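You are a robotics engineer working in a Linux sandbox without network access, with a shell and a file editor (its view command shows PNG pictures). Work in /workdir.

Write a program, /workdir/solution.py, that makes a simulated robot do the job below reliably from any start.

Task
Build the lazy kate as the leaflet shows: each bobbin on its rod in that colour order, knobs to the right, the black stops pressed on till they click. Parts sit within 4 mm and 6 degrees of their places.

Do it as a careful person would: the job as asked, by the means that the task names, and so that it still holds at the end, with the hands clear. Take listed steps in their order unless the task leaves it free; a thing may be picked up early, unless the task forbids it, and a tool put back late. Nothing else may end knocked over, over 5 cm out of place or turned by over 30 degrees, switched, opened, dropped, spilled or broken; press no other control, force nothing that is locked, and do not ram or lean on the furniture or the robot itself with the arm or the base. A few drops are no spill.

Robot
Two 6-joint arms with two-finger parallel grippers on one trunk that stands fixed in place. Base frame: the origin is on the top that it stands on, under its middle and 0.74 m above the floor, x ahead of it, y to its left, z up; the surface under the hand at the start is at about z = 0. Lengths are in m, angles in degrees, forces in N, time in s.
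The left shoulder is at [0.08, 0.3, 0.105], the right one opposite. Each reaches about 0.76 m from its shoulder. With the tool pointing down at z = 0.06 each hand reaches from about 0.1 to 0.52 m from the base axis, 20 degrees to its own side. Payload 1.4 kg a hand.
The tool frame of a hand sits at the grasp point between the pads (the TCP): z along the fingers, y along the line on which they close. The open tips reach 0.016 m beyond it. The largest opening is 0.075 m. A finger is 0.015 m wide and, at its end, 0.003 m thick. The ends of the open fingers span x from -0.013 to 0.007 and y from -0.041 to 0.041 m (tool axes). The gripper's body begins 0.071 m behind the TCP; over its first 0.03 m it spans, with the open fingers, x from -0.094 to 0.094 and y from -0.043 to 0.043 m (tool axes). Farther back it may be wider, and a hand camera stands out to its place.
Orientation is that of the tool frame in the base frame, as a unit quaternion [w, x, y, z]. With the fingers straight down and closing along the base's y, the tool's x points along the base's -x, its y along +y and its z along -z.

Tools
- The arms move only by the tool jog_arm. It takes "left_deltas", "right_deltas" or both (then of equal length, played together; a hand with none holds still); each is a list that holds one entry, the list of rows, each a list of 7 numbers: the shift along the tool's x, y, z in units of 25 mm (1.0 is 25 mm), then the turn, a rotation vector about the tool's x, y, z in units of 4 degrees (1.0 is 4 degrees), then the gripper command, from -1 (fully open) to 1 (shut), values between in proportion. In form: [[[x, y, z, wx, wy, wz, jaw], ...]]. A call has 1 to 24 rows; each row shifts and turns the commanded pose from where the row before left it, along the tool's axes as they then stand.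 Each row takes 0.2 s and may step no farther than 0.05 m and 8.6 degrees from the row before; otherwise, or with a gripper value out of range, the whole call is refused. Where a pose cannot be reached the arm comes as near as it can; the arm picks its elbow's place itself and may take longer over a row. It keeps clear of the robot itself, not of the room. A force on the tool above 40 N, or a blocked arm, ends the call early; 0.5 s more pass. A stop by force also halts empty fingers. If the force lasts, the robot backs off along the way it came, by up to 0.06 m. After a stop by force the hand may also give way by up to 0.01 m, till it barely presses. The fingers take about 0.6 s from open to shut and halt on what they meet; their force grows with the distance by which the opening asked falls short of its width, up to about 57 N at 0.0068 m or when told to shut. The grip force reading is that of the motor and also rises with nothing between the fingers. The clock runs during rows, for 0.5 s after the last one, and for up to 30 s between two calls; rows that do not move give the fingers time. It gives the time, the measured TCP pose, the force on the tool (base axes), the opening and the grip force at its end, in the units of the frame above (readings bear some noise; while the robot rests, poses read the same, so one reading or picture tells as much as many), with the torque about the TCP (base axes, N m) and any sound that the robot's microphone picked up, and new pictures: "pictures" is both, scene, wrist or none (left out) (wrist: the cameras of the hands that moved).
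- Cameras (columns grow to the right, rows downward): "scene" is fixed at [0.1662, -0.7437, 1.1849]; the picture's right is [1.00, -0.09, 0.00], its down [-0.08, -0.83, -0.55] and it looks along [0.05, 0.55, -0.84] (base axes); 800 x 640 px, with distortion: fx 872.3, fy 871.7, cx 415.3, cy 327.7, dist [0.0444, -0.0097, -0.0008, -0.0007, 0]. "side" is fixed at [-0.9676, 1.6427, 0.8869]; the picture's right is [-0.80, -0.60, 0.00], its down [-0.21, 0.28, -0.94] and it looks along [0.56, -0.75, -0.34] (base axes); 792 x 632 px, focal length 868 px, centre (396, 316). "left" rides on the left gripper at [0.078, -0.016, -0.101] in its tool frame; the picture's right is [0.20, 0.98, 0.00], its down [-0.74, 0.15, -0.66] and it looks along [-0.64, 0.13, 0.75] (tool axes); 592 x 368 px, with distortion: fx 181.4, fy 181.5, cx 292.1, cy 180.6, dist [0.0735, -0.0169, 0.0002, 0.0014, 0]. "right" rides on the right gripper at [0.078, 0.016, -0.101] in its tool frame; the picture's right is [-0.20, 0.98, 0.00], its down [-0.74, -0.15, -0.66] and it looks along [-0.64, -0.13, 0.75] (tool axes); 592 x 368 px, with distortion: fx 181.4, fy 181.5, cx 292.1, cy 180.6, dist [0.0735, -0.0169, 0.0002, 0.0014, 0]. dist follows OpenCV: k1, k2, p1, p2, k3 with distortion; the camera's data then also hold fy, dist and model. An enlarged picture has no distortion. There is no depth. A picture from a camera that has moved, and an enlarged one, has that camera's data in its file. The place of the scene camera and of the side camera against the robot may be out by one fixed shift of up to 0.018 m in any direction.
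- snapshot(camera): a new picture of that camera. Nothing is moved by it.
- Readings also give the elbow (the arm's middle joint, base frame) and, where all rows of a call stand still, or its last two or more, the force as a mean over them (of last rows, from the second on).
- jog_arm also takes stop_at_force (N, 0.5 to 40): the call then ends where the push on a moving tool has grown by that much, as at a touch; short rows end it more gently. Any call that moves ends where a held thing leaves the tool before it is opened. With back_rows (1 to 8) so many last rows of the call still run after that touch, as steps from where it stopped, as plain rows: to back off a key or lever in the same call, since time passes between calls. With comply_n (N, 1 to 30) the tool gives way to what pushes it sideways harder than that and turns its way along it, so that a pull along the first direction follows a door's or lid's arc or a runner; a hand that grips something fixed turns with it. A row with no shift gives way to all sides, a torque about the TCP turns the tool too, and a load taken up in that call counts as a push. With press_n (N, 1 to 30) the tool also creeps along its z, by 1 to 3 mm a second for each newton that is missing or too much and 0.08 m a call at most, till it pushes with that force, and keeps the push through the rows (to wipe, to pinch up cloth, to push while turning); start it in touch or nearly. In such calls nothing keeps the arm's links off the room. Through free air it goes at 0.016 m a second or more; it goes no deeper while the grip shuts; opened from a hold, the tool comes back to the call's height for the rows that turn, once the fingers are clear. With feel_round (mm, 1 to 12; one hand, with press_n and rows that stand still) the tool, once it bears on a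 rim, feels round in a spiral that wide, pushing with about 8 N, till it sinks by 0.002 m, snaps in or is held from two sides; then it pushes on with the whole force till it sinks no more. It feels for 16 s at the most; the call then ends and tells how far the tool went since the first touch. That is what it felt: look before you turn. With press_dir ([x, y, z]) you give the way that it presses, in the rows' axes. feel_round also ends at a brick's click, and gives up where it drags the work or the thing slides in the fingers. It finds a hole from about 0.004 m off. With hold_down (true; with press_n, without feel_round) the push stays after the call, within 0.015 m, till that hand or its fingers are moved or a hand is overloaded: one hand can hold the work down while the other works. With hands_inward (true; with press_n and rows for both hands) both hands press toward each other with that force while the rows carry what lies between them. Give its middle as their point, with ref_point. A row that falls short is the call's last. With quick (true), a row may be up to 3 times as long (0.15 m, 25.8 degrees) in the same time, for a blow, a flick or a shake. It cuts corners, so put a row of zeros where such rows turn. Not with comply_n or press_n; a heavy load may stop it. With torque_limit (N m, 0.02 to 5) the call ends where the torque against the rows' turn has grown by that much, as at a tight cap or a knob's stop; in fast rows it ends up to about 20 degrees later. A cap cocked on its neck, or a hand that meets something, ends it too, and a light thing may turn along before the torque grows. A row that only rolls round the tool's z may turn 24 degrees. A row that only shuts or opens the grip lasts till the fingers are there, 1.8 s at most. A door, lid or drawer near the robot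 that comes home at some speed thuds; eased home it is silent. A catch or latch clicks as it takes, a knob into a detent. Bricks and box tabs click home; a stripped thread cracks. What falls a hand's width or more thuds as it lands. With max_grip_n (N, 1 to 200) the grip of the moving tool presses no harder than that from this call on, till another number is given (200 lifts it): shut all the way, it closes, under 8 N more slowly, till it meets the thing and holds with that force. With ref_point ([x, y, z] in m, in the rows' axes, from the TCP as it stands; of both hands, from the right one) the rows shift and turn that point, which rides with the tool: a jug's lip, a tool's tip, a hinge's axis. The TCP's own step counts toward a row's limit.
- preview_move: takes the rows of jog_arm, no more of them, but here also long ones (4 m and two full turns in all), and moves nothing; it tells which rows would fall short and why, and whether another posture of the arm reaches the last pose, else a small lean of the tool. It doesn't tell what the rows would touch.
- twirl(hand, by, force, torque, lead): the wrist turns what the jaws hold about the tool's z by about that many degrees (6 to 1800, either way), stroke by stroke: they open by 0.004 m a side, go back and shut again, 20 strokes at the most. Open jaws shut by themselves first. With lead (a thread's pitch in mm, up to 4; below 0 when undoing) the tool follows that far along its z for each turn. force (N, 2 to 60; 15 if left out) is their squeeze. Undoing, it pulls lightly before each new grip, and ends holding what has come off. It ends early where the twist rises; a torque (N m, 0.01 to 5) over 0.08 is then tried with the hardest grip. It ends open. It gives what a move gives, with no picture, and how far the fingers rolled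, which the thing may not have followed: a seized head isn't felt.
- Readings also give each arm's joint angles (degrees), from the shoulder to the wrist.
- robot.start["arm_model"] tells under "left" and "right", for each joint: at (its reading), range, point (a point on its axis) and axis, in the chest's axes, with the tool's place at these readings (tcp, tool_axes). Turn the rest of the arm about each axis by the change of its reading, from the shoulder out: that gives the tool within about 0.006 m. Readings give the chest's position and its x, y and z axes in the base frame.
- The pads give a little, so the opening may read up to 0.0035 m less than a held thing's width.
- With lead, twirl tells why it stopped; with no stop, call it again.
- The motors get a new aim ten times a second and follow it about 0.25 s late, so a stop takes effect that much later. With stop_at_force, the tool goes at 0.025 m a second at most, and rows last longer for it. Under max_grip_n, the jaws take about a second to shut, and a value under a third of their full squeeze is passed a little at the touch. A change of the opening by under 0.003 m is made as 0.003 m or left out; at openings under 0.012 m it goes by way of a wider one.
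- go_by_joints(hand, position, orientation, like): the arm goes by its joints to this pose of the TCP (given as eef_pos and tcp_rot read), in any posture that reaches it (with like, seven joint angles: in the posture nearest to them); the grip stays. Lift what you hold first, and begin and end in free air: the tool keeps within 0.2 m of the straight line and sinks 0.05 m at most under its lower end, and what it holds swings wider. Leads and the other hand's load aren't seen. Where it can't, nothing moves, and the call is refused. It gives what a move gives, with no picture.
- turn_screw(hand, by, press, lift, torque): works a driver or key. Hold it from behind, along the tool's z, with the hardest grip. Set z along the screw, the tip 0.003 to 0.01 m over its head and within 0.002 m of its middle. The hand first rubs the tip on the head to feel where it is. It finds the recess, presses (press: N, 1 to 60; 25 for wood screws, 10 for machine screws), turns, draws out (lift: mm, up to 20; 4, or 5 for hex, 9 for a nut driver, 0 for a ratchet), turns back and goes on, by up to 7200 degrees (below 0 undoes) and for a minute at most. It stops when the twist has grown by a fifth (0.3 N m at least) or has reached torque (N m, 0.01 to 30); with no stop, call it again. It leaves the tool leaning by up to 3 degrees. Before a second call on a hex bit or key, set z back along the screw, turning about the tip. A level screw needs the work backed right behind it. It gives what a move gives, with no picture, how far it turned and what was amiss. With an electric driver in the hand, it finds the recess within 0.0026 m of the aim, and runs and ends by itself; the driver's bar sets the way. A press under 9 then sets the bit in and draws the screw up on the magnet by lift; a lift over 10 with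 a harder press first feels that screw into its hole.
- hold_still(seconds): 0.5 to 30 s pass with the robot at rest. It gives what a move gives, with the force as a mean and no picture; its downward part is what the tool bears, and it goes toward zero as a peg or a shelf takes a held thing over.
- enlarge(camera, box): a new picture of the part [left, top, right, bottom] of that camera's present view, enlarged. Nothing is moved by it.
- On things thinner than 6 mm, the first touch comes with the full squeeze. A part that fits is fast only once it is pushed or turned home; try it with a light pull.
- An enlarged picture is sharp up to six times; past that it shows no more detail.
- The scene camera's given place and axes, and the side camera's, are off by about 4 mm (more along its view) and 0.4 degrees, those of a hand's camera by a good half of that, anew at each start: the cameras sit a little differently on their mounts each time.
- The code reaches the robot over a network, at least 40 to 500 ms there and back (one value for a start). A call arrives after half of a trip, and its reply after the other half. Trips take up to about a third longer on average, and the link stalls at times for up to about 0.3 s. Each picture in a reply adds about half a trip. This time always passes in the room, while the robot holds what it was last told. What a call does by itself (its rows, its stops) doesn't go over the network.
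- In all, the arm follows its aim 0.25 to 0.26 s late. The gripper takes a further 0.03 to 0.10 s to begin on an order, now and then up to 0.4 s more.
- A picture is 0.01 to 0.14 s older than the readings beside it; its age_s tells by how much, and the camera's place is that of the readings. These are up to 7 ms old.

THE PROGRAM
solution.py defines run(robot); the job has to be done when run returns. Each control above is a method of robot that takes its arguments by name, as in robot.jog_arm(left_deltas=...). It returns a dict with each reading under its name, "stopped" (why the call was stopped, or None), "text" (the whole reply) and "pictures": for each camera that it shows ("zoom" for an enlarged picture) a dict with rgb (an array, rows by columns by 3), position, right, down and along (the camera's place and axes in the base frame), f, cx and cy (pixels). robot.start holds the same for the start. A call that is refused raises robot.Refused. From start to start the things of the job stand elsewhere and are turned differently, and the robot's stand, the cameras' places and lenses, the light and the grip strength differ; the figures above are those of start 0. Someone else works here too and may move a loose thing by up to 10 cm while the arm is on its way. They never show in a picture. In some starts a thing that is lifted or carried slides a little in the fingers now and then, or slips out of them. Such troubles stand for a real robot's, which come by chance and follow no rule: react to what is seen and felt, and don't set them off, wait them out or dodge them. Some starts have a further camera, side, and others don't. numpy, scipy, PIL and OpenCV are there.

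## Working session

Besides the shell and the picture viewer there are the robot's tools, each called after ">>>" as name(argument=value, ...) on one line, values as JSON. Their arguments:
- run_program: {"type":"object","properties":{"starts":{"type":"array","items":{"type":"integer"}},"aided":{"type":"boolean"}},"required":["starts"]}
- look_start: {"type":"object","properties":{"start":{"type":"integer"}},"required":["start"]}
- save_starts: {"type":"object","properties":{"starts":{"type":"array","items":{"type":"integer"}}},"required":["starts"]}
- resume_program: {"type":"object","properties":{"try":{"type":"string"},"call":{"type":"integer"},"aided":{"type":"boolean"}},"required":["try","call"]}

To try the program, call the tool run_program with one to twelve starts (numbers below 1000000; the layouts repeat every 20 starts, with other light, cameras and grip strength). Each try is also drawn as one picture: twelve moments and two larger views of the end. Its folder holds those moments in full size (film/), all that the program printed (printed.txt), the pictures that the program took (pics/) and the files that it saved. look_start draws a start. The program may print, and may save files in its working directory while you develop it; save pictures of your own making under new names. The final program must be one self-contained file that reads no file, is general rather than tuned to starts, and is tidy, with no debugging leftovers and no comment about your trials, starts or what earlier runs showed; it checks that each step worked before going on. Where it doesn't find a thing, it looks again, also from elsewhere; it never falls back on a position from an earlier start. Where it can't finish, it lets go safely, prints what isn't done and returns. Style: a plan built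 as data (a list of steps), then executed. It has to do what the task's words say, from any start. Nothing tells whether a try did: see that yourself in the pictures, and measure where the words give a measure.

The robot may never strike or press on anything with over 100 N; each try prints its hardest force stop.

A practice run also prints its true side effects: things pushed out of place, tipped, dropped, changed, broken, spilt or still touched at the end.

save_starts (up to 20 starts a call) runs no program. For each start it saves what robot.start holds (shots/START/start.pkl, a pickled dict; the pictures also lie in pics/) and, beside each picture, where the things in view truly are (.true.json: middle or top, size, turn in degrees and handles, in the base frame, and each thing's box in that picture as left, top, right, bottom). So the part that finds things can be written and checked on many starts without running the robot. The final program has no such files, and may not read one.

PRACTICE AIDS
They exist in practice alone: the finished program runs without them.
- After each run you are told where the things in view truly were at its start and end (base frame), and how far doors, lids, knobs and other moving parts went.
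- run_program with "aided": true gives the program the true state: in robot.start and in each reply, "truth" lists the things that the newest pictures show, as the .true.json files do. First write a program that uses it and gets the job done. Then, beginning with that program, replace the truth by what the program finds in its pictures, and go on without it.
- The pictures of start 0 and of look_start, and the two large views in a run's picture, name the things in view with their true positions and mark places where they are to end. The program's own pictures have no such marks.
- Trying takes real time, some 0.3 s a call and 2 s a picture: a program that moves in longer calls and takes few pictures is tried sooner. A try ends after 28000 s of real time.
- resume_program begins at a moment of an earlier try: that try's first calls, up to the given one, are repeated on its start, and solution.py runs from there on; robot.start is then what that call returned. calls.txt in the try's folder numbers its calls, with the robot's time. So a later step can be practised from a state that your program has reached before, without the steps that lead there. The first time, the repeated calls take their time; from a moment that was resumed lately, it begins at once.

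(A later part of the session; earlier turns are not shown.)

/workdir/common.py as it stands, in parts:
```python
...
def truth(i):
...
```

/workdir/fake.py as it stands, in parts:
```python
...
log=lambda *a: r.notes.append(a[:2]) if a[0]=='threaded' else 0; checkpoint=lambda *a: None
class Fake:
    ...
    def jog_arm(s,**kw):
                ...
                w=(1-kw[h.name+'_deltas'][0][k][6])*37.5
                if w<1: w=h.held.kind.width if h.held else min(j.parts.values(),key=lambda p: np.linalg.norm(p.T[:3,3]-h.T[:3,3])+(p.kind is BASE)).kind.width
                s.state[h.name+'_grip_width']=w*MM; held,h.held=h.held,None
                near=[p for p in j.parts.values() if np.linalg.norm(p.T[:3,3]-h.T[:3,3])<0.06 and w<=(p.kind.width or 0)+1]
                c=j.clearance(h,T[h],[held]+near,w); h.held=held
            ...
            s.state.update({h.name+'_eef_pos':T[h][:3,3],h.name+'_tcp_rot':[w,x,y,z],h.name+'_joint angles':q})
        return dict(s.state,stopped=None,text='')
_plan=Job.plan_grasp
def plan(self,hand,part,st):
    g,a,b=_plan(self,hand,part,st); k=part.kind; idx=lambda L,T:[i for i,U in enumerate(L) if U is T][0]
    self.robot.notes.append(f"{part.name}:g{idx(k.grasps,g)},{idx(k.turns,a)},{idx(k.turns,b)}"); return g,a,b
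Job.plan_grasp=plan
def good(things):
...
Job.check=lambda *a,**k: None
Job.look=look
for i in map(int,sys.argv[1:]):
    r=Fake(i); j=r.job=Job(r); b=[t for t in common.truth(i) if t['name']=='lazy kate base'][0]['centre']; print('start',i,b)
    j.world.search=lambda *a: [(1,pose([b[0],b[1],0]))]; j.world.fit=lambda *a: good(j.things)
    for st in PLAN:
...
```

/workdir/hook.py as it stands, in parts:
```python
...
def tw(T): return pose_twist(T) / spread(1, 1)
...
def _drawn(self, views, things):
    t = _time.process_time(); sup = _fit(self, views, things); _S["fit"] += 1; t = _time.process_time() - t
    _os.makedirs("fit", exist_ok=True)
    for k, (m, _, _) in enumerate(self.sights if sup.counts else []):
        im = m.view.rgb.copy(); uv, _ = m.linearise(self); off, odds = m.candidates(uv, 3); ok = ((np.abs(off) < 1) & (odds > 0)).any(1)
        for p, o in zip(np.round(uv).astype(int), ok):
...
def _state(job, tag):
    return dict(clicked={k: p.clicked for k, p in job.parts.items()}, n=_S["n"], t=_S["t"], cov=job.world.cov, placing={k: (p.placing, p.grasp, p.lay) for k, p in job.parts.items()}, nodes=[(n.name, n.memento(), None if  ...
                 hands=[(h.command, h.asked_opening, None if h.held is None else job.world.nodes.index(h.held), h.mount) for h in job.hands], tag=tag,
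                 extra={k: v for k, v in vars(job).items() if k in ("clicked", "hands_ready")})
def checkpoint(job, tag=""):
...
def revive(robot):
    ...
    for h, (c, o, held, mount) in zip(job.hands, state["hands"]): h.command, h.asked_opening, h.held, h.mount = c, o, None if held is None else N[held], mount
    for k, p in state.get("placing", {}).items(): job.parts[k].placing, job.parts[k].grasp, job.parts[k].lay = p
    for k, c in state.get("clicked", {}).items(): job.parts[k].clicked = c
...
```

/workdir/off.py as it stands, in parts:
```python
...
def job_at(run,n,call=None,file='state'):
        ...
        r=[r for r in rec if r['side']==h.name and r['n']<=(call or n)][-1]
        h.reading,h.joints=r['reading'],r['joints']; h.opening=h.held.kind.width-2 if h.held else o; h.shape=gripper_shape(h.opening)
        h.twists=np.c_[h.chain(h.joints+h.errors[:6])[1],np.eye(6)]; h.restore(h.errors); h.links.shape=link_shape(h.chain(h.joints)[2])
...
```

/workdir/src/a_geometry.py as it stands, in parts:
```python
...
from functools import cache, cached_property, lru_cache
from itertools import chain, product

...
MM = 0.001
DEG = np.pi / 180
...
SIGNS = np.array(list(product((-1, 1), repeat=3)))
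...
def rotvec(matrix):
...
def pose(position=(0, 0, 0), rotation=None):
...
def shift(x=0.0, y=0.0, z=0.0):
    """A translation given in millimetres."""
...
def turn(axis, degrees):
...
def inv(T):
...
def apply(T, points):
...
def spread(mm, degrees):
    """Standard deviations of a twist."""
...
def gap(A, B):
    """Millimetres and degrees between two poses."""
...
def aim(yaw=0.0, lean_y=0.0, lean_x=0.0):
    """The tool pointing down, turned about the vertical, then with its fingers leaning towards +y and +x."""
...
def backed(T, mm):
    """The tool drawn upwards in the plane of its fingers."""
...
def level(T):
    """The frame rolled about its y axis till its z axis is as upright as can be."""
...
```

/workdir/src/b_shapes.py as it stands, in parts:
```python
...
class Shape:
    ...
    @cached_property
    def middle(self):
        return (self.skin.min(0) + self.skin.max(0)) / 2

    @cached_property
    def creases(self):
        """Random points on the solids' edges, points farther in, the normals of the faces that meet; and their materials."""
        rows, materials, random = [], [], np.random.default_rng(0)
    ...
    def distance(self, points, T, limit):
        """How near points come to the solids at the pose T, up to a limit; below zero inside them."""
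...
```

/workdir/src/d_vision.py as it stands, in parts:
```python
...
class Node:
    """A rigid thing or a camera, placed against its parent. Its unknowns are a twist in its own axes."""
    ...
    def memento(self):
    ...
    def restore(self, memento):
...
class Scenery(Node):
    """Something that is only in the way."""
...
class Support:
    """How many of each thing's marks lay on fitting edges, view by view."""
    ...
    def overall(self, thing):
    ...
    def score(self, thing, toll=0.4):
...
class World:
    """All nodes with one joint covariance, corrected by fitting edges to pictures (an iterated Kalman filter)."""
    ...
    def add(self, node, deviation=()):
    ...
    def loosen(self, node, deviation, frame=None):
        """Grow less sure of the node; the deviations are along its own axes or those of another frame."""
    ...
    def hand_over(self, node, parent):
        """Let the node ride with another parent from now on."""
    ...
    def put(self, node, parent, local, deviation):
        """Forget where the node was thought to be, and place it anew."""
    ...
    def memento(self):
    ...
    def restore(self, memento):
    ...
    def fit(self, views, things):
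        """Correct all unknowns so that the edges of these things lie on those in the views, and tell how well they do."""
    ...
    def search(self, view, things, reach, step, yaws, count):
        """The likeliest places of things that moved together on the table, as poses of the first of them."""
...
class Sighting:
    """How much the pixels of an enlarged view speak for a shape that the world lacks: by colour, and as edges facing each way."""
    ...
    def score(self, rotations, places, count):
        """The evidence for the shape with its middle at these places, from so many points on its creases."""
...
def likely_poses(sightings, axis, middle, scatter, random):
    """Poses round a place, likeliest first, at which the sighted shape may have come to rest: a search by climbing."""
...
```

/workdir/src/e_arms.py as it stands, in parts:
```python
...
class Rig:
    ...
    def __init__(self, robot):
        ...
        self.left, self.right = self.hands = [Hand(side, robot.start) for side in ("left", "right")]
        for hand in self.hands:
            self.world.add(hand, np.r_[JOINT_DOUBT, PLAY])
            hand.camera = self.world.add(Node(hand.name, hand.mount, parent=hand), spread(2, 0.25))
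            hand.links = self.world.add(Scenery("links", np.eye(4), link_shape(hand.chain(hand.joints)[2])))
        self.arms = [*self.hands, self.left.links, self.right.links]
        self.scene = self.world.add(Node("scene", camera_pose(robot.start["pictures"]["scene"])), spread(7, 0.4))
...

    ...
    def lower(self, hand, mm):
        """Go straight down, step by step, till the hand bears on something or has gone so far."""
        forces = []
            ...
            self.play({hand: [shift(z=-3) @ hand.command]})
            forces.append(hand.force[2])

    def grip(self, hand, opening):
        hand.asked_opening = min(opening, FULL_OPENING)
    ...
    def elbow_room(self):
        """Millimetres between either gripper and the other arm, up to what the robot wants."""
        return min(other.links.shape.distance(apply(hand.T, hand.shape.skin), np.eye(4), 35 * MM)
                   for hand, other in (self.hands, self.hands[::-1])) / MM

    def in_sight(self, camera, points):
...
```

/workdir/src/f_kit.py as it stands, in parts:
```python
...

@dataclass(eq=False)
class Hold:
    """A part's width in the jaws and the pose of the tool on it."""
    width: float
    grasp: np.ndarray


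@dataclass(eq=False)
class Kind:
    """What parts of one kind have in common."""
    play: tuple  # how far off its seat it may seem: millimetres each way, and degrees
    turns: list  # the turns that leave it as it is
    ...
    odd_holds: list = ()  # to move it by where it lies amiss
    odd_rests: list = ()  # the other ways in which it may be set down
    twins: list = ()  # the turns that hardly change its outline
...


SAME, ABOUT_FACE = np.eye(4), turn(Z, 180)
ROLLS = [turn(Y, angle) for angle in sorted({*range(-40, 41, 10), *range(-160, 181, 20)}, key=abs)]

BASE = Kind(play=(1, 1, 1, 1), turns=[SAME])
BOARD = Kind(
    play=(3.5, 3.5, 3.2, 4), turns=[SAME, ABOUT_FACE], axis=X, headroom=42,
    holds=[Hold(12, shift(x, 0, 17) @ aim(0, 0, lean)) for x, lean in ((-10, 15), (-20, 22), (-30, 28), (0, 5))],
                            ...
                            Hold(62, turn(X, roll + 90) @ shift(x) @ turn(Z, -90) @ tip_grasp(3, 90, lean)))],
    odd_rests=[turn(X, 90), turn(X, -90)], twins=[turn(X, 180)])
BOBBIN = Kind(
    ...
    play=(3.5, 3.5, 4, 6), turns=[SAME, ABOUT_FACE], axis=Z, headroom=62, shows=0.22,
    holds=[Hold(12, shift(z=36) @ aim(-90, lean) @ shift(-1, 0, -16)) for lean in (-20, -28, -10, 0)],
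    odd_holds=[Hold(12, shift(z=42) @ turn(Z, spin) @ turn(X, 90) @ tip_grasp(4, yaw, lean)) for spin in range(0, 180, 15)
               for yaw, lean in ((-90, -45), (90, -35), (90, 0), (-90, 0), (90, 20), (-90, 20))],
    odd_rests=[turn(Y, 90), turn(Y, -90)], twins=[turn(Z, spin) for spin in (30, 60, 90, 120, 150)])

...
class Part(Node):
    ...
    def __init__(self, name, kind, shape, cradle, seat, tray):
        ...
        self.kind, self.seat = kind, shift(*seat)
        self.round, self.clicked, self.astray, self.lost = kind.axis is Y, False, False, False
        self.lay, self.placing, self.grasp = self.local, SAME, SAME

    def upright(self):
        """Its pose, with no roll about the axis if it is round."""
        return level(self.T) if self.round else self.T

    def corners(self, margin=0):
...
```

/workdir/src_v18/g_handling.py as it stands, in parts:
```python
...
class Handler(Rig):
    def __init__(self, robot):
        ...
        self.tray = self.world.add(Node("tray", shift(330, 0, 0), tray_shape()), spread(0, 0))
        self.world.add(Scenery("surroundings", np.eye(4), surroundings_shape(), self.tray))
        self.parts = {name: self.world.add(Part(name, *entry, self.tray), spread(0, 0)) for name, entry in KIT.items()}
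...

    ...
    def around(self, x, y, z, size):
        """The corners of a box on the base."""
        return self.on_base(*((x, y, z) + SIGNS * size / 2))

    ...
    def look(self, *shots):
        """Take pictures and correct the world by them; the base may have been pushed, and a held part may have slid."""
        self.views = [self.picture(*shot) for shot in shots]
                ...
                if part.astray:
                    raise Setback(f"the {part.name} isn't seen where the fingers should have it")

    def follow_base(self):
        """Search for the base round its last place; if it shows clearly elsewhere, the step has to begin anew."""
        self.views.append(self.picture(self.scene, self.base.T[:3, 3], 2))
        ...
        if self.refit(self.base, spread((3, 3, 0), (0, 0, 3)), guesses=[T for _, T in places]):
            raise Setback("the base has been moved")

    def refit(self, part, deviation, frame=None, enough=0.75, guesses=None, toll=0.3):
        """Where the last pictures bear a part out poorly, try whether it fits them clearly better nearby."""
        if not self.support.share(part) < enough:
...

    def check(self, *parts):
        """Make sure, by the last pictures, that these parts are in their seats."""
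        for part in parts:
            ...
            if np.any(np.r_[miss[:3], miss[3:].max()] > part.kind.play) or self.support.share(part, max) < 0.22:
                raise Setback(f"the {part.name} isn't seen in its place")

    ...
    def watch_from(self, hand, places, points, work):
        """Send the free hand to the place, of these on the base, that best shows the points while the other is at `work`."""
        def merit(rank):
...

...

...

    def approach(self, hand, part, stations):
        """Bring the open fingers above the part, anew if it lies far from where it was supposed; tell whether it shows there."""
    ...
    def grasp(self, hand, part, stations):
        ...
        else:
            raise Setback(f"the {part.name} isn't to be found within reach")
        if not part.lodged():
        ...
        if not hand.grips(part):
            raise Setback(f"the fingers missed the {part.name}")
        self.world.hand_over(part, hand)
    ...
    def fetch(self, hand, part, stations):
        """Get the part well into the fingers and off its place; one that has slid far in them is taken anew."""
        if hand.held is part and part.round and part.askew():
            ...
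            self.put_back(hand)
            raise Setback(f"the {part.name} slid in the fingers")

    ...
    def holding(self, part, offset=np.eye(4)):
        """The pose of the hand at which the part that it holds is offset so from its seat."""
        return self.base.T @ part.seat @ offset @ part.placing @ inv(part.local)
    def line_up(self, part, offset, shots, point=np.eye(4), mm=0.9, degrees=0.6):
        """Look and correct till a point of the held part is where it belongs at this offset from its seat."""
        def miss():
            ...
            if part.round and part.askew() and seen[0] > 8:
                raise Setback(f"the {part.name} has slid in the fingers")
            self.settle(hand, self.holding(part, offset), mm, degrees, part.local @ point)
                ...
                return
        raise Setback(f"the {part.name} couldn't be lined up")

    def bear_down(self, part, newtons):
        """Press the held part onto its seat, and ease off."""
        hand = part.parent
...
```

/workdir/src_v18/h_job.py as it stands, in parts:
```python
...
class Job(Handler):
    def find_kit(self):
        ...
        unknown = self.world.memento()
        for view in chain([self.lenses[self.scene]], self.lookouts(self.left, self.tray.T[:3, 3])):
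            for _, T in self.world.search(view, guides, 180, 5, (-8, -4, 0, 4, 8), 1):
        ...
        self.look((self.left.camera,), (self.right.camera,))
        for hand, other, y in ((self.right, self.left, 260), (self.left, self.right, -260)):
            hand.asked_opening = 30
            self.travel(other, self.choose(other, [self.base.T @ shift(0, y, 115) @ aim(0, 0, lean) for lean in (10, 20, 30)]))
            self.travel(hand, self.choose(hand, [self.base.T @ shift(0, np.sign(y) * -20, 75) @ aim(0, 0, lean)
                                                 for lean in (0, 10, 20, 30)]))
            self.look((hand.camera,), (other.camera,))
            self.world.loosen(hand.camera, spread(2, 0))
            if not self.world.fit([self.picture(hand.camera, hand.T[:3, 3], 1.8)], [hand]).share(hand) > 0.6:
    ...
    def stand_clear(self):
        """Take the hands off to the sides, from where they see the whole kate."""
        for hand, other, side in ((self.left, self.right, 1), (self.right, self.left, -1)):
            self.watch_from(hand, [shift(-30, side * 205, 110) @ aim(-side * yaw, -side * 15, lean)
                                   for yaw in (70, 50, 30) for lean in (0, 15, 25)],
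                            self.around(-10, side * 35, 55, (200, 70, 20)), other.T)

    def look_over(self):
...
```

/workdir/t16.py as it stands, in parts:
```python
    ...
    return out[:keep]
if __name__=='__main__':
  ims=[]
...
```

```bash
cd /workdir; mv src/h_job.py src/i_job.py; rm src/g_handling.py
cat > src/g_watching.py <<'E'


# ---------------------------------------------------------------- finding the parts

class Watcher(Rig):
    def __init__(self, robot):
        super().__init__(robot)
        self.tray = self.world.add(Node("tray", shift(330, 0, 0), tray_shape()), spread(0, 0))
        self.world.add(Scenery("surroundings", np.eye(4), surroundings_shape(), self.tray))
        self.parts = {name: self.world.add(Part(name, *entry, self.tray), spread(0, 0)) for name, entry in KIT.items()}
        self.base = self.parts["base"]
        for part in self.parts.values():
            part.base = self.base
        self.things = [self.tray, *self.parts.values()]
        self.views, self.support = [], Support()

    def on_base(self, *points):
        return apply(self.base.T, np.array(points) * MM)

    def around(self, x, y, z, size):
        """The corners of a box on the base."""
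        return self.on_base(*((x, y, z) + SIGNS * size / 2))

    def stir_base(self, mm):
        self.world.loosen(self.base, spread((mm, mm, 0), (0, 0, mm / 2)))

    def look(self, *shots):
        """Take pictures and correct the world by them; the base may have been pushed, and a held part may have slid."""
        self.views = [self.picture(*shot) for shot in shots]
        self.support = self.world.fit(self.views, self.things)
        self.refit(self.base, spread((5, 5, 0), (0, 0, 2.5)), enough=0.5)
        if self.support.share(self.base, max) < 0.3:
            self.follow_base()
        for hand in self.hands:
            if hand.held:
                part, slide = hand.held, spread((5, 0.3, 5), (0.5, 4, 0.5))
                self.refit(part, slide, hand.T)
                self.refit(part, slide, hand.T, 0.55, [shift(z=-drop) @ hand.T @ turn(Y, swing) @ part.local
                                                       for drop, swing in SLIDES])
                part.astray = self.support.share(part, max) < part.kind.shows
                if part.astray:
                    raise Setback(f"the {part.name} isn't seen where the fingers should have it")

    def follow_base(self):
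        """Search for the base round its last place; if it shows clearly elsewhere, the step has to begin anew."""
        self.views.append(self.picture(self.scene, self.base.T[:3, 3], 2))
        built = [self.base] + [part for part in self.parts.values() if part.parent is self.base]
        places = self.world.search(self.views[-1], built, 120, 3, range(-40, 41, 4), 3)
        if self.refit(self.base, spread((3, 3, 0), (0, 0, 3)), guesses=[T for _, T in places]):
            raise Setback("the base has been moved")

    def refit(self, part, deviation, frame=None, enough=0.75, guesses=None, toll=0.3):
        """Where the last pictures bear a part out poorly, try whether it fits them clearly better nearby."""
        if not self.support.share(part) < enough:
            return False
        best = kept = self.world.memento()
        needed = self.support.score(part, toll) + 3
        for guess in guesses or [part.T]:
            part.local = inv(part.parent.T) @ guess
            self.world.loosen(part, deviation, frame)
            support = self.world.fit(self.views, [part])
            if support.score(part) > needed and support.share(part) > 0.4:
                log("REFIT", part.name, self.support.counts[part], support.counts[part], tw(inv(kept[0][self.world.nodes.index(part)]) @ part.local))
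                best, needed, self.support.counts[part] = self.world.memento(), support.score(part), support.counts[part]
            self.world.restore(kept)
        self.world.restore(best)
        return best is not kept

    def check(self, *parts):
        """Make sure, by the last pictures, that these parts are in their seats."""
        for part in parts:
            self.refit(part, spread(4, 3))
            miss = np.abs(part.miss())
            log("check", part.name, part.miss(), self.support.counts[part])
            if np.any(np.r_[miss[:3], miss[3:].max()] > part.kind.play) or self.support.share(part, max) < 0.22:
                raise Setback(f"the {part.name} isn't seen in its place")

    def watch_from(self, hand, places, points, work):
        """Send the free hand to the place, of these on the base, that best shows the points while the other is at `work`."""
        def merit(rank):
            with hand.supposed_at(poses[rank]):
                view = 25 * self.in_sight(hand.camera, points) + self.elbow_room()
            return self.rating(hand, [poses[rank]], room=12) + view - 0.3 * rank

        hand.asked_opening = 5
        poses = [hand.feasible(self.base.T @ place, 5) for place in places]
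        with hand.other.supposed_at(work):
            best = max(range(len(poses)), key=merit)
        if np.any(np.greater(gap(hand.T, poses[best]), (8, 4))):
            self.travel(hand, poses[best])

    def park(self, hand):
        """Take the hand, if it is free, off to its own side."""
        if not hand.held:
            goal = self.choose(hand, [self.base.T @ shift(0, hand.side * 260, 115) @ aim(0, 0, lean) for lean in (10, 20, 30)])
            if np.any(np.greater(gap(hand.T, goal), (15, 8))):
                self.travel(hand, goal)

    def lookouts(self, middle):
        """Cameras that look at a point, in turn: the nearest free hand's from three sides above it, then the scene's."""
        hand = max(self.hands, key=lambda hand: (not hand.held, hand.side * middle[1]))
        hand.asked_opening = 5
        self.park(hand.other)
        for yaw in (-80, 0, 80):
            with suppress(Unreachable):
                self.travel(hand, hand.feasible(pose(middle * (1, 1, 0)) @ turn(Z, yaw) @ shift(-40, 0, 150) @ aim()))
                yield hand.camera
        yield self.scene

    def survey(self, part, middle, mm):
        """Sightings of the room within so far of a point."""
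        sightings = []
        for camera in self.lookouts(middle):
            self.look((camera,))
            sightings.append(Sighting(self.world, self.picture(camera, middle + SIGNS * (mm, mm, 25) * MM, 6), part.shape))
        return sightings

    def lose(self, part):
        """Take a part out of sight and out of the way, deep below its last place."""
        self.world.put(part, self.tray, inv(self.tray.T) @ shift(z=-1e5) @ part.T, spread(0, 0))

    def seek(self, part):
        """Search for a lost part round its last place and then to either side: widely, then closely at what looks like it."""
        last, size = np.r_[part.middle()[:2], 30 * MM], np.ptp(part.shape.skin, axis=0).max() / MM
        for middle in (last, last + 180 * MM * Y, last - 180 * MM * Y):
            guesses = likely_poses(self.survey(part, middle, 130), part.kind.axis, middle, 70, self.world.random)
            places = [apply(T, part.shape.middle) for T in guesses]
            for place in places[:1] + [place for place in places if np.linalg.norm(place - places[0]) > 30 * MM][:1]:
                sightings = self.survey(part, place, 25 + size / 2)
                guesses = likely_poses(sightings, part.kind.axis, place, 12, self.world.random)[:8]
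                T, share = best_fit(sightings, self.things, guesses)
                T, share = best_fit(sightings, self.things, [T @ twin for twin in (SAME, *part.kind.twins)])
                log("sought", part.name, place / MM, apply(T, part.shape.middle) / MM, (T[:3, :3] @ part.kind.axis).round(2).tolist(), round(T[2, 2], 2), share)
                if share > 0.45:
                    self.world.put(part, self.tray, inv(self.tray.T) @ T, spread(1.5, 1.5))
                    return
        raise Setback(f"the {part.name} isn't to be found")
E
cat > src/h_handling.py <<'E'


# ---------------------------------------------------------------- handling the parts

# A hand takes a part, which has the pose `start`, by one of its kind's holds; `grasp` is the tool's pose on the part.
Take = namedtuple("Take", "rating hand hold grasp start")

SPOTS = [(SLOT_X, 0, BASE_TOP), (SLOT_X, 22, BASE_TOP), (0, 97, -BASE_TOP), (-30, -125, -BASE_TOP), (0, -165, -BASE_TOP),
         (0, 232, -BASE_TOP)]
HEADINGS = [turn(Z, angle) for angle in sorted(range(-150, 181, 30), key=abs)]


class Handler(Watcher):
    def suit(self, hand, part, hold, poses, room, headroom=0, ignore=None):
        """The best way for the hand to have this hold on the part at these poses, of those that its turns allow."""
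        best = Take(-np.inf, hand, hold, SAME, poses[0])
        roll = inv(poses[0]) @ level(poses[0]) if part.round else SAME
        for symmetry in part.kind.turns:
            cost, grasp = np.linalg.norm(rotvec(symmetry)) / (20 * DEG), roll @ symmetry @ hold.grasp
            if best.rating < 12 - cost and (poses[0] @ grasp)[2, 2] < -0.4:
                tools = [T @ grasp for T in poses] + [backed(poses[0] @ grasp, headroom)] * (headroom > 0)
                rating = self.rating(hand, tools, ignore or [part, *self.arms], hold.opening, room) - cost
                best = best._replace(rating=rating, grasp=grasp) if rating > best.rating else best
        return best

    def plan_grasp(self, hand, part, stations, start, least):
        """The take of the part at `start` that also suits the way into its seat, and its turn there; or None."""
        seats, plans = [self.base.T @ part.seat @ station for station in stations], []
        for order, hold in enumerate(part.kind.holds):
            take = self.suit(hand, part, hold, [start], 3, part.kind.headroom)
            if take.rating > least:
                leave = self.suit(hand, part, hold, seats, 2)
                plans.append((take.rating + leave.rating - min(order, 8), take, leave.grasp @ inv(take.grasp)))
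                if take.rating + leave.rating > 22:
                    break
        best = max(plans, key=lambda plan: plan[0], default=[-np.inf])
        return best[1:] if best[0] > -60 else None

    def take(self, part, take):
        """Shut the fingers on the part if a close look shows it about where it was supposed; tells whether they have it."""
        hand, supposed, headroom = take.hand, part.T, part.kind.headroom
        hand.asked_opening, hand.width = take.hold.opening, take.hold.width
        self.travel(hand, backed(supposed @ take.grasp, headroom))
        self.world.loosen(part, spread((1, 1, 0.3), (0.3, 0.3, 1)), pose(supposed[:3, 3]))
        self.look((hand.camera,), (hand.camera, part.corners(6), 4))
        self.refit(part, spread((6, 6, 0.5), (0.5, 0.5, 6)), pose(supposed[:3, 3]))
        if part.kind is BOARD:
            self.refit(part, spread((6, 0.5, 0.5), 0.3), guesses=[part.T @ shift(x) for x in range(-96, 97, 12)], toll=0.37)
        log("approach", part.name, self.support.counts[part], np.array(gap(part.T, supposed)))
        if np.any(np.greater(gap(part.T, supposed), (9, 7))):
            return False
        if not self.support.share(part) > 0.5:
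            if part.parent is not hand.other:
                self.lose(part)
            return False
        self.move({hand: [backed(part.T @ take.grasp, mm) for mm in (headroom, 8, 1)]}, 8)
        self.settle(hand, part.T @ take.grasp, 1.3, 1)
        self.grip(hand, 0)
        if not hand.grips():
            raise Setback(f"the fingers missed the {part.name}")
        if not part.lodged():
            part.lay = inv(self.tray.T) @ part.T
        self.world.hand_over(part, hand)
        self.world.loosen(part, spread(0.8, 1.2))
        hand.held, part.grasp, part.astray = part, take.grasp, False
        return True

    def grasp(self, hand, part, stations):
        """Find the part, get it to lie as the hand needs it, and shut the fingers on it."""
        for _ in range(6):
            if part.lost():
                self.seek(part)
                self.park(hand.other)
            plan = self.plan_grasp(hand, part, stations, part.T, -50 if part.lodged() else SNUG)
            if not plan:
                self.rearrange(hand, part, stations)
                self.park(hand.other)
            elif self.take(part, plan[0]):
                part.placing = plan[1]
                return
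        raise Setback(f"the {part.name} can't be taken up")

    def lift(self, hand):
        self.move({hand: [hand.feasible(shift(z=26) @ hand.T, 1)]}, 7)
        self.look((hand.camera, hand.held.corners(12), 3), (self.scene, hand.held.corners(12), 6))

    def fetch(self, hand, part, stations):
        """Get the part well into the fingers and off its place; one that has slid far in them is taken anew."""
        if hand.held is part and part.round and part.askew():
            self.put_back(hand)
        if hand.held is part:
            return
        self.grasp(hand, part, stations)
        self.lift(hand)
        if not part.round and part.askew():
            self.put_back(hand)
            raise Setback(f"the {part.name} slid in the fingers")

    def ways(self, part, rests):
        """Chains of takes, shortest first: each after the first is from one of the rests or out of the other hand."""
        def takes(start, hands, room, least, ignore=None):
            found = [self.suit(hand, part, hold, [start], room, part.kind.headroom, ignore)
                     for hand, hold in product(hands, part.kind.odd_holds) if (hand, hold) not in used]
            return sorted((take for take in found if take.rating > least), key=lambda take: -take.rating)

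        def handings(giving):
            giver, taker = giving.hand, giving.hand.other
            giver.asked_opening = giving.hold.width
            for yaw, lean, forward in product(sorted(range(-100, 101, 20), key=abs), (45, 30, 60), (15, 0)):
                tool = self.base.T @ shift(-20, 30 * giver.side, 155) @ aim(yaw, -giver.side * lean, forward)
                start = tool @ inv(giving.grasp)
                if self.rating(giver, [tool], [part, *self.arms], giving.hold.width, 20) < 8 or not self.free(part, start, 20):
                    continue
                with giver.supposed_at(tool):
                    found = [take for take in takes(start, [taker], 10, 0, [part]) if self.leaves_room(take)]
                yield from found

        def sequels(giving):
            if not giving.hand.other.held:
                yield from handings(giving)
            for rest in rests:
                if self.suit(giving.hand, part, giving.hold, [rest], 3, part.kind.headroom).rating > 0:
                    yield from takes(rest, free, 3, 0)

        free, used, chains = [hand for hand in self.hands if not hand.held], set(), [[]]
        for known in islice(chains, 12):
            for take in sequels(known[-1]) if known else takes(part.T, free, 3, SNUG):
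                used.add((take.hand, take.hold))
                chains.append(known + [take])
                yield chains[-1]

    def leaves_room(self, take):
        take.hand.asked_opening = take.hold.opening
        with take.hand.supposed_at(take.start @ take.grasp):
            return self.elbow_room() > 15

    def free(self, part, T, mm):
        """Whether the part would be so far from all other things at this pose."""
        return self.room(apply(T, part.shape.skin), [part, *self.arms], mm + 1) > mm

    def plan_move(self, worker, part, stations):
        """One or two takes and a rest: the first move on the shortest way to get the part to lie as the worker needs it."""
        @cache
        def serves(index):
            return self.plan_grasp(worker, part, stations, rests[index], 0) is not None

        rests = [self.base.T @ part.resting(np.array(spot) * MM, heading @ attitude)
                 for attitude, heading, spot in product(part.kind.rests, HEADINGS, SPOTS)]
        rests = [T for T in rests if self.free(part, shift(z=6) @ T, 5.5)]
        for takes in self.ways(part, rests):
            hand, hold = takes[-1].hand, takes[-1].hold
            for index, rest in enumerate(rests):
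                if self.suit(hand, part, hold, [rest], 3, part.kind.headroom).rating > 0 and serves(index):
                    stops = [take.start for take in takes] + [rest]
                    count = next(k for k, stop in enumerate(stops) if any(stop is T for T in rests))
                    log("WAY", [(t.hand.name, part.kind.odd_holds.index(t.hold), round(t.rating)) for t in takes], count, tw(inv(self.base.T) @ stops[count]))
                    return takes[:count], stops[count]
        raise Unreachable(f"the {part.name} lies where the fingers can't get at it")

    def rearrange(self, worker, part, stations):
        """Move a part that lies amiss to a free place, by way of the other hand if one hand can't turn it far enough."""
        (first, *handings), rest = self.plan_move(worker, part, stations)
        self.park(first.hand.other)
        if not self.take(part, first):
            return
        try:
            self.lift(first.hand)
            for second in handings:
                self.travel(first.hand, second.start @ first.grasp)
                self.look(*((hand.camera,) for hand in self.hands))
                if not self.take(part, second):
                    raise Setback(f"the {part.name} couldn't be handed over")
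                part.lay = inv(self.tray.T) @ rest
                self.withdraw(first.hand)
                self.look((second.hand.camera, part.corners(12), 3), (first.hand.camera,))
                self.park(first.hand)
            part.lay = inv(self.tray.T) @ rest
            self.put_back(part.parent)
        finally:
            part.astray = True

    def put_back(self, hand):
        """Set the held part down where it is to lie, feeling for what is below it."""
        part = hand.held
        poses = [self.tray.T @ part.lay @ symmetry @ inv(part.local) for symmetry in part.kind.turns]
        goal = hand.feasible(max(poses, key=lambda T: self.rating(hand, [shift(z=8) @ T, shift(z=30) @ T])
                                 - gap(T, hand.T)[1] / 20), 2)
        if gap(hand.T, goal)[0] > 30:
            self.travel(hand, hand.feasible(shift(z=26) @ goal, 1))
        for aside in (0, 1.5, -1.5):
            above = hand.feasible(shift(z=15) @ goal @ shift(y=aside), 1)
            self.move({hand: [above]}, 5)
            self.settle(hand, above, 1, 1.5)
            self.lower(hand, 30)
            log("set down", part.name, tw(inv(self.tray.T @ part.lay) @ part.T), (hand.T[2, 3] - goal[2, 3]) / MM)
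            if hand.T[2, 3] < goal[2, 3] + 6 * MM:
                break
        self.withdraw(hand)
        self.world.put(part, self.tray, part.lay, spread((1.5, 3, 0.5), (1, 0.1, 2)))

    def release(self, hand, deviation):
        """Leave the held part to the base."""
        self.world.hand_over(hand.held, self.base)
        self.world.loosen(hand.held, deviation)
        self.withdraw(hand)

    def withdraw(self, hand):
        """Open the fingers and draw them off the part."""
        part, hand.held = hand.held, None
        if part.parent is hand:
            self.world.hand_over(part, self.tray)
        away = backed(hand.T, part.kind.headroom)
        self.grip(hand, hand.width + 12)
        self.move({hand: [hand.feasible(away, 1)]}, 10)

    def holding(self, part, offset=np.eye(4)):
        """The pose of the hand at which the part that it holds is offset so from its seat."""
        return self.base.T @ part.seat @ offset @ part.placing @ inv(part.local)

    def line_up(self, part, offset, shots, point=np.eye(4), mm=0.9, degrees=0.6):
        """Look and correct till a point of the held part is where it belongs at this offset from its seat."""
        def miss():
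            return np.array(gap(part.T @ point, self.holding(part, offset) @ part.local @ point))

        hand = part.parent
        for attempt in range(4):
            self.world.loosen(part, spread(0.15, 0.15))
            self.look(*shots())
            seen = miss()
            if part.round and part.askew() and seen[0] > 8:
                raise Setback(f"the {part.name} has slid in the fingers")
            self.settle(hand, self.holding(part, offset), mm, degrees, part.local @ point)
            log("line up", part.name, seen, miss(), self.support.counts[part])
            if np.all(seen < (4, 2.5)) and np.all(miss() < (1.5 * mm + 0.3 * attempt, 2 * degrees + 0.3 * attempt)):
                return
        raise Setback(f"the {part.name} couldn't be lined up")

    def bear_down(self, part, newtons):
        """Press the held part onto its seat, and ease off."""
        hand = part.parent
        self.move({hand: [hand.pushing(self.holding(part), -newtons * Z, part.T[:3, 3])] * 3}, 4)
        self.move({hand: [hand.T]}, 6)

    def recover(self):
        """After a setback: give up as lost what has left the fingers away from its seat; set down what lies amiss in them."""
        for hand in self.hands:
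            part = hand.held
            if part and not hand.grips():
                hand.held = None
                log("LOST", part.name, hand.T[:3, 3] / MM, part.lodged())
                self.world.hand_over(part, self.base)
                self.world.loosen(part, spread(2, 2))
                if not part.lodged():
                    self.lose(part)
                self.grip(hand, hand.width + 14)
            elif part and part.astray and not part.lodged():
                self.put_back(hand)
            elif not part and hand.asked_opening == 0:
                self.grip(hand, hand.opening + 14)

    def let_go(self):
        """Leave each held part in its seat, or else where it was picked up, or else on what is below it."""
        for hand in self.hands:
            with suppress(*self.troubles):
                self.recover()
                if hand.held and not hand.held.lodged():
                    self.put_back(hand)
            with suppress(*self.troubles):
                if hand.held:
                    self.lower(hand, 0 if hand.held.lodged() else 200)
                    self.release(hand, spread(2, 2))
E
python3 - <<'E'
import re
def sub(path,a,b,n=1):
    s=open(path).read(); assert s.count(a)>=1,(path,a); assert n!=1 or s.count(a)==1,(path,a,s.count(a)); open(path,'w').write(s.replace(a,b))
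sub('src/a_geometry.py','from itertools import chain, product','from itertools import chain, islice, product')
# vision: best_fit
open('src/d_vision.py','a').write('''

def best_fit(sightings, things, guesses):
    """Of these poses of the sighted shape, fitted to the edges, the one that is best borne out, and its share of marks."""
    world, fits = World(), []
    for thing in things:
        world.add(Scenery(thing.name, thing.T, thing.shape))
    for sighting in sightings:
        world.add(sighting.view.camera, spread(0.7, 0.1))
    ghost = world.add(Node("ghost", np.eye(4), sightings[0].shape), spread(2.5, 3))
    start = world.memento()
    for ghost.local in guesses:
        support = world.fit([sighting.view for sighting in sightings], [ghost])
        fits.append((support.score(ghost), ghost.T, support.overall(ghost)))
        world.restore(start)
    log("fits", [(round(a), round(c, 2)) for a, _, c in fits])
    return max(fits, key=lambda fit: fit[0])[1:]
''')
e='src/e_arms.py'
sub(e,'''        for hand in self.hands:
            self.world.add(hand, np.r_[JOINT_DOUBT, PLAY])
''','''        self.left.other, self.right.other = self.right, self.left
        for hand in self.hands:
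            self.world.add(hand, np.r_[JOINT_DOUBT, PLAY])
''')
sub(e,'''        return min(other.links.shape.distance(apply(hand.T, hand.shape.skin), np.eye(4), 35 * MM)
                   for hand, other in (self.hands, self.hands[::-1])) / MM
''','''        return min(hand.other.links.shape.distance(apply(hand.T, hand.shape.skin), np.eye(4), 35 * MM) for hand in self.hands) / MM

    def rating(self, hand, poses, ignore=(), opening=None, room=4):
        """How far inside the joints' ranges and how free of other things the hand is at these poses."""
        slack = min(hand.slack(T) for T in poses)
        if slack < 2:
            return slack - 100
        free = min(self.clearance(hand, T, ignore, opening, room) for T in poses)
        return min(slack, 12) + 6 * (free - room)

    def choose(self, hand, poses):
        """The first of these poses that suits the hand, or else the least bad."""
        return max(enumerate(poses), key=lambda pair: self.rating(hand, [pair[1]], room=14) - 0.3 * pair[0])[1]
''')
sub(e,'''        """Go straight down, step by step, till the hand bears on something or has gone so far."""''','''        """Go straight down, step by step, till the hand bears on something or has gone so far; then ease off."""''')
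sub(e,'''            forces.append(hand.force[2])
''','''            forces.append(hand.force[2])
        self.move({hand: [hand.T]})
''')
k='src/f_kit.py'
sub(k,'''    grasp: np.ndarray

''','''    grasp: np.ndarray

    @property
    def opening(self):
        return min(self.width + 14, FULL_OPENING)

''')
sub(k,'''    odd_rests: list = ()  # the other ways in which it may be set down''','''    rests: list = (SAME,)  # the ways in which it may be set down''')
sub(k,'''@dataclass(eq=False)
class Hold:''','''SAME, ABOUT_FACE = np.eye(4), turn(Z, 180)
ROLLS = [turn(Y, angle) for angle in sorted({*range(-40, 41, 10), *range(-160, 181, 20)}, key=abs)]


@dataclass(eq=False)
class Hold:''')
sub(k,'''SAME, ABOUT_FACE = np.eye(4), turn(Z, 180)
ROLLS = [turn(Y, angle) for angle in sorted({*range(-40, 41, 10), *range(-160, 181, 20)}, key=abs)]

BASE''','BASE')
sub(k,'odd_rests=[turn(X, 90), turn(X, -90)]','rests=[SAME, turn(X, 90), turn(X, -90)]')
sub(k,'''    holds=[Hold(12, shift(z=36) @ aim(-90, lean) @ shift(-1, 0, -16)) for lean in (-20, -28, -10, 0)],
    odd_holds=[Hold(12, shift(z=42) @ turn(Z, spin) @ turn(X, 90) @ tip_grasp(4, yaw, lean)) for spin in range(0, 180, 15)
               for yaw, lean in ((-90, -45), (90, -35), (90, 0), (-90, 0), (90, 20), (-90, 20))],
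    odd_rests=[turn(Y, 90), turn(Y, -90)], twins=''','''    holds=[Hold(12, shift(z=36) @ aim(-90, lean) @ shift(-1, 0, -16)) for lean in (-20, -28, -10, 0)]
    + lying_holds((-90, -45), (90, -35)),
    odd_holds=lying_holds((90, 0), (-90, 0), (90, 20), (-90, 20), (-90, -45), (90, -35)),
    rests=[turn(Y, 90), turn(Y, -90)], twins=''')
sub(k,'''@dataclass(eq=False)
class Kind:''','''def lying_holds(*attitudes):
    """Holds on a post that has fallen over, for each way that its eye may face."""
    return [Hold(12, shift(z=42) @ turn(Z, spin) @ turn(X, 90) @ tip_grasp(4, yaw, lean))
            for (yaw, lean), spin in product(attitudes, range(0, 180, 15))]


@dataclass(eq=False)
class Kind:''')
sub(k,'''        self.round, self.clicked, self.astray, self.lost = kind.axis is Y, False, False, False''','''        self.round, self.clicked, self.astray = kind.axis is Y, False, False''')
sub(k,'''    def upright(self):
        """Its pose, with no roll about the axis if it is round."""
        return level(self.T) if self.round else self.T
''','''    def middle(self):
        return apply(self.T, self.shape.middle)

    def lost(self):
        return self.T[2, 3] < -1
''')
sub('src/h_handling.py','''HEADINGS =''','''SNUG = -14  # the rating of a grasp at which the fingers just graze something
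HEADINGS =''')
j='src/i_job.py'
sub(j,'self.lookouts(self.left, self.tray.T[:3, 3])):','map(self.picture, self.lookouts(self.tray.T[:3, 3]))):')
sub(j,'''        for hand, other, y in ((self.right, self.left, 260), (self.left, self.right, -260)):
            hand.asked_opening = 30
            self.travel(other, self.choose(other, [self.base.T @ shift(0, y, 115) @ aim(0, 0, lean) for lean in (10, 20, 30)]))
            self.travel(hand, self.choose(hand, [self.base.T @ shift(0, np.sign(y) * -20, 75) @ aim(0, 0, lean)
                                                 for lean in (0, 10, 20, 30)]))
            self.look((hand.camera,), (other.camera,))
''','''        for hand in (self.right, self.left):
            hand.asked_opening = 30
            self.park(hand.other)
            self.travel(hand, self.choose(hand, [self.base.T @ shift(0, hand.side * 20, 75) @ aim(0, 0, lean)
                                                 for lean in (0, 10, 20, 30)]))
            self.look((hand.camera,), (hand.other.camera,))
''')
sub(j,'''        for hand, other, side in ((self.left, self.right, 1), (self.right, self.left, -1)):
            self.watch_from(hand, [shift(-30, side * 205, 110) @ aim(-side * yaw, -side * 15, lean)
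                                   for yaw in (70, 50, 30) for lean in (0, 15, 25)],
                            self.around(-10, side * 35, 55, (200, 70, 20)), other.T)
''','''        for hand in self.hands:
            self.watch_from(hand, [shift(-30, hand.side * 205, 110) @ aim(-hand.side * yaw, -hand.side * 15, lean)
                                   for yaw in (70, 50, 30) for lean in (0, 15, 25)],
                            self.around(-10, hand.side * 35, 55, (200, 70, 20)), hand.other.T)
''')
# dev helpers
sub('off.py','h.opening=h.held.kind.width-2 if h.held else o','h.width=(st.get("widths") or [h.held.kind.holds[0].width if h.held else 0]*2)[j.hands.index(h)]; h.opening=h.width-2 if h.held else o')
sub('hook.py','tag=tag,\n','tag=tag, widths=[h.width for h in job.hands],\n')
sub('hook.py','''    for k, p in state.get("placing", {})''','''    for h, w in zip(job.hands, state.get("widths") or [h.held.kind.holds[0].width if h.held else 0 for h in job.hands]): h.width = w
    for k, p in state.get("placing", {})''')
sub('hook.py','''    _os.makedirs("fit", exist_ok=True)
''','''    _os.makedirs("fit", exist_ok=True)
    if things[0].name == "ghost": return sup
''')
sub('fake.py',"if w<1: w=h.held.kind.width if h.held else min(j.parts.values(),key=lambda p: np.linalg.norm(p.T[:3,3]-h.T[:3,3])+(p.kind is BASE)).kind.width","if w<1: w=h.width")
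sub('fake.py',"w<=(p.kind.width or 0)+1]","p.kind is not BASE and w<=p.kind.holds[0].width+1]")
s=open('fake.py').read()
a=s.index('def plan('); b=s.index('Job.plan_grasp=plan')
s=s[:a]+'''def plan(self,hand,part,st,start,least):
    p=_plan(self,hand,part,st,start,least)
    if p: self.robot.notes.append(f"{part.name}:g{part.kind.holds.index(p[0].hold)},r{p[0].rating:.0f},{self.suit(hand,part,p[0].hold,[self.base.T@part.seat@x for x in st],2).rating:.0f}")
    return p
'''+s[b:]
s=s.replace("return dict(s.state,stopped=None,text='')","return dict(s.state,stopped=None,text='')")
open('fake.py','w').write(s)
E
export OMP_NUM_THREADS=1 OPENBLAS_NUM_THREADS=1; python3 build.py x3.py; time python3 fake.py 0 | cut -c1-220
```

```text
start 0 [0.315, 0.005, 0.018]Traceback (most recent call last):
  File "/workdir/fake.py", line 52, in <module>
    try: st.action(j,*[j.parts[n] for n in st.parts])
         ~~~~~~~~~^^^^^^^^^^^^^^^^^^^^^^^^^^^^^^^^^^^
  File "<string>", line 1771, in find_kit
  File "<string>", line 1160, in picture
AttributeError: 'Fake' object has no attribute 'enlarge'

real	0m1.625s
user	0m1.393s
sys	0m0.107s
```

```bash
cd /workdir; export OMP_NUM_THREADS=1 OPENBLAS_NUM_THREADS=1
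sed -i 's/^Job.look=look$/Job.look=look; Job.picture=lambda *a: None/; s/j.world.fit=lambda \*a: good(j.things)/j.world.fit=lambda *a: good(j.things+j.hands)/' fake.py; time python3 fake.py 0 | cut -c1-220
```

```text
start 0 [0.315, 0.005, 0.018]
   find_kit [] {'left': array([ 5., 14.]), 'right': array([ 6., 14.])} cpu 1.4 sim 13 calls 4 pics 6
   stand_board ['right board:g0,r12,12', ('push slack', 'left', 23)] {'left': array([14.,  6.]), 'right': array([20., 14.])} cpu 3.7 sim 46 calls 18 pics 20
   stand_board ['left board:g0,r12,12', ('push slack', 'left', 33)] {'left': array([14.,  6.]), 'right': array([32., 14.])} cpu 3.4 sim 79 calls 31 pics 34
   start_rod ['far rod:g4,r3,11'] {'right': array([3., 4.]), 'left': array([21., 14.])} cpu 2.1 sim 96 calls 39 pics 44
   thread_bobbin ['teal bobbin:g0,r12,12', ('threaded', 10)] {'left': array([22.,  6.]), 'right': array([26., 14.])} cpu 3.2 sim 121 calls 51 pics 57
   push_home [] {'left': array([28., 10.]), 'right': array([19., -1.])} cpu 0.9 sim 133 calls 58 pics 63
   start_rod ['middle rod:g1,r6,12'] {'right': array([6., 4.]), 'left': array([24., 14.])} cpu 3.0 sim 153 calls 66 pics 73
   thread_bobbin ['yellow bobbin:g0,r12,12', ('threaded', 15)] {'left': array([22.,  6.]), 'right': array([31., 14.])} cpu 3.1 sim 178 calls 78 pics 86
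   push_home [] {'left': array([32., 10.]), 'right': array([29., -0.])} cpu 1.2 sim 190 calls 85 pics 92
   start_rod ['near rod:g1,r11,12'] {'right': array([8., 4.]), 'left': array([22., 14.])} cpu 2.5 sim 209 calls 93 pics 102
   thread_bobbin ['red bobbin:g0,r12,12', ('threaded', 15)] {'left': array([18.,  6.]), 'right': array([31., 14.])} cpu 3.3 sim 235 calls 105 pics 115
   push_home [] {'left': array([34., 11.]), 'right': array([32., -0.])} cpu 1.2 sim 247 calls 112 pics 121
   press_stop ['far rod:g1,r-12,12', 'far stop:g0,r12,11', ('push slack', 'left', 46), ('push slack', 'right', 41)] {'right': array([23., -1.]), 'left': array([12.,  2.])} cpu 5.0 sim 275 calls 130 pics 133
   press_stop ['middle rod:g1,r-12,12', 'middle stop:g0,r12,12', ('push slack', 'left', 44), ('push slack', 'right', 49)] {'right': array([23., -1.]), 'left': array([8., 2.])} cpu 3.4 sim 304 calls 148 pics 145
   press_stop ['near rod:g1,r-12,12', 'near stop:g2,r12,12', ('push slack', 'left', 52), ('push slack', 'right', 55)] {'right': array([29., -1.]), 'left': array([6., 3.])} cpu 3.4 sim 332 calls 166 pics 157
   plant_post ['post:g0,r10,12', ('push slack', 'left', 42)] {'left': array([5., 6.]), 'right': array([20., 10.])} cpu 3.0 sim 360 calls 180 pics 169
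   look_over [] {'left': array([29., 10.]), 'right': array([14., 14.])} cpu 0.9 sim 365 calls 182 pics 171
real	0m45.241s
user	0m45.170s
sys	0m0.068s
```

```bash
cd /workdir; export OMP_NUM_THREADS=1 OPENBLAS_NUM_THREADS=1
cat > t17.py <<'E'
from off import *
import common
def fresh(i):
    R=types.SimpleNamespace(start=common.start(i),Refused=KeyError); j=Job(R)
    b=[t for t in common.truth(i) if t['name']=='lazy kate base'][0]
    j.tray.local=pose([b['centre'][0],b['centre'][1],0])@turn(Z,b.get('yaw',0) if abs(b.get('yaw',0))<20 else 0)
    return j
ST={'board':[shift(4,-2,30),np.eye(4)],'rod':[drawn(-75),np.eye(4)],'bobbin':[shift(z=55),np.eye(4)],'stop':[shift(y=35),np.eye(4)],'post':[shift(z=34),np.eye(4)]}
ORDER=['right board','left board','far rod','teal bobbin','middle rod','yellow bobbin','near rod','red bobbin','far stop','middle stop','near stop','post']
def seat(j,n): p=j.parts[n]; p.parent=j.base; p.local=p.seat
if __name__=='__main__':
  for i in range(int(sys.argv[1]),int(sys.argv[2])):
    j=fresh(i); o=f'{i} {j.tray.T[:2,3]/MM} '
    for n in ORDER:
        p=j.parts[n]; h=j.right if 'rod' in n else j.left; st=ST[n.split()[-1]]
        pl=j.plan_grasp(h,p,st,p.T,-200); o+=f' {n[:1]}{n.split()[-1][:3]}:g{p.kind.holds.index(pl[0].hold)},{pl[0].rating:.0f}' if pl else f' {n}:NONE'
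        seat(j,n)
    print(o,flush=True)
E
(python3 t17.py 0 10 > o1.txt 2>&1 &); python3 t17.py 10 20 > o2.txt 2>&1; sleep 5; cat o1.txt o2.txt
```

```text
0 [315.   5.]  rboa:g0,12 lboa:g0,12 frod:g4,3 tbob:g0,12 mrod:g1,6 ybob:g0,12 nrod:g1,11 rbob:g0,12 fsto:g0,12 msto:g0,12 nsto:g2,12 ppos:g0,10
1 [265. -45.]  rboa:g0,12 lboa:g0,12 frod:g3,-40 tbob:g0,12 mrod:g4,-31 ybob:g0,12 nrod:g4,2 rbob:g0,12 fsto:g0,12 msto:g0,12 nsto:g0,12 ppos:g0,12
2 [315.   5.]  rboa:g0,12 lboa:g0,12 frod:g4,3 tbob:g0,12 mrod:g1,6 ybob:g0,12 nrod:g1,11 rbob:g0,12 fsto:g0,12 msto:g0,12 nsto:g2,12 ppos:g0,10
3 [265. -45.]  rboa:g0,12 lboa:g0,12 frod:g3,-40 tbob:g0,12 mrod:g3,-40 ybob:g0,12 nrod:g4,2 rbob:g0,12 fsto:g0,12 msto:g0,12 nsto:g0,12 ppos:g0,12
4 [315.   5.]  rboa:g0,12 lboa:g0,12 frod:g4,3 tbob:g0,12 mrod:g1,6 ybob:g0,12 nrod:g1,11 rbob:g0,12 fsto:g0,12 msto:g0,12 nsto:g2,12 ppos:g0,10
5 [315.   5.]  rboa:g0,12 lboa:g0,12 frod:g4,3 tbob:g0,12 mrod:g1,6 ybob:g0,12 nrod:g1,11 rbob:g0,12 fsto:g0,12 msto:g0,12 nsto:g2,12 ppos:g0,10
6 [265. -45.]  rboa:g0,12 lboa:g0,12 frod:g3,-40 tbob:g0,12 mrod:g3,-40 ybob:g0,12 nrod:g4,2 rbob:g0,12 fsto:g0,12 msto:g0,12 nsto:g0,12 ppos:g0,12
7 [315.   5.]  rboa:g0,12 lboa:g0,12 frod:g4,3 tbob:g0,12 mrod:g1,6 ybob:g0,12 nrod:g1,11 rbob:g0,12 fsto:g0,12 msto:g0,12 nsto:g2,12 ppos:g0,10
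8 [315.   5.]  rboa:g0,12 lboa:g0,12 frod:g4,3 tbob:g0,12 mrod:g1,6 ybob:g0,12 nrod:g1,11 rbob:g0,12 fsto:g0,12 msto:g0,12 nsto:g2,12 ppos:g0,10
9 [315. 105.]  rboa:g0,12 lboa:g0,12 frod:g1,12 tbob:g0,12 mrod:g1,12 ybob:g0,12 nrod:g1,12 rbob:g0,12 fsto:g3,4 msto:g3,-9 nsto:g3,-30 ppos:g3,10
10 [315. -45.]  rboa:g1,12 lboa:g0,12 frod:g3,-40 tbob:g0,12 mrod:g4,-12 ybob:g0,12 nrod:g1,3 rbob:g0,12 fsto:g0,12 msto:g0,12 nsto:g0,12 ppos:g0,12
11 [315.   5.]  rboa:g0,12 lboa:g0,12 frod:g4,3 tbob:g0,12 mrod:g1,6 ybob:g0,12 nrod:g1,11 rbob:g0,12 fsto:g0,12 msto:g0,12 nsto:g2,12 ppos:g0,10
12 [315.   5.]  rboa:g0,12 lboa:g0,12 frod:g4,3 tbob:g0,12 mrod:g1,6 ybob:g0,12 nrod:g1,11 rbob:g0,12 fsto:g0,12 msto:g0,12 nsto:g2,12 ppos:g0,10
13 [315.  55.]  rboa:g0,12 lboa:g0,12 frod:g1,12 tbob:g0,12 mrod:g1,12 ybob:g0,12 nrod:g1,12 rbob:g0,12 fsto:g2,10 msto:g3,11 nsto:g3,6 ppos:g3,10
14 [315. -95.]  rboa:g2,12 lboa:g0,12 frod:g3,-40 tbob:g0,12 mrod:g3,-41 ybob:g0,12 nrod:g3,-47 rbob:g0,12 fsto:g0,12 msto:g0,12 nsto:g0,12 ppos:g0,12
15 [315.  55.]  rboa:g0,12 lboa:g0,12 frod:g1,12 tbob:g0,12 mrod:g1,12 ybob:g0,12 nrod:g1,12 rbob:g0,12 fsto:g2,10 msto:g3,11 nsto:g3,6 ppos:g3,10
16 [315.   5.]  rboa:g0,12 lboa:g0,12 frod:g4,3 tbob:g0,12 mrod:g1,6 ybob:g0,12 nrod:g1,11 rbob:g0,12 fsto:g0,12 msto:g0,12 nsto:g2,12 ppos:g0,10
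17 [315.   5.]  rboa:g0,12 lboa:g0,12 frod:g4,3 tbob:g0,12 mrod:g1,6 ybob:g0,12 nrod:g1,11 rbob:g0,12 fsto:g0,12 msto:g0,12 nsto:g2,12 ppos:g0,10
18 [265. -45.]  rboa:g0,12 lboa:g0,12 frod:g3,-40 tbob:g0,12 mrod:g3,-40 ybob:g0,12 nrod:g4,2 rbob:g0,12 fsto:g0,12 msto:g0,12 nsto:g0,12 ppos:g0,12
19 [315.  55.]  rboa:g0,12 lboa:g0,12 frod:g1,12 tbob:g0,12 mrod:g1,12 ybob:g0,12 nrod:g1,12 rbob:g0,12 fsto:g2,10 msto:g3,11 nsto:g3,6 ppos:g3,10
```

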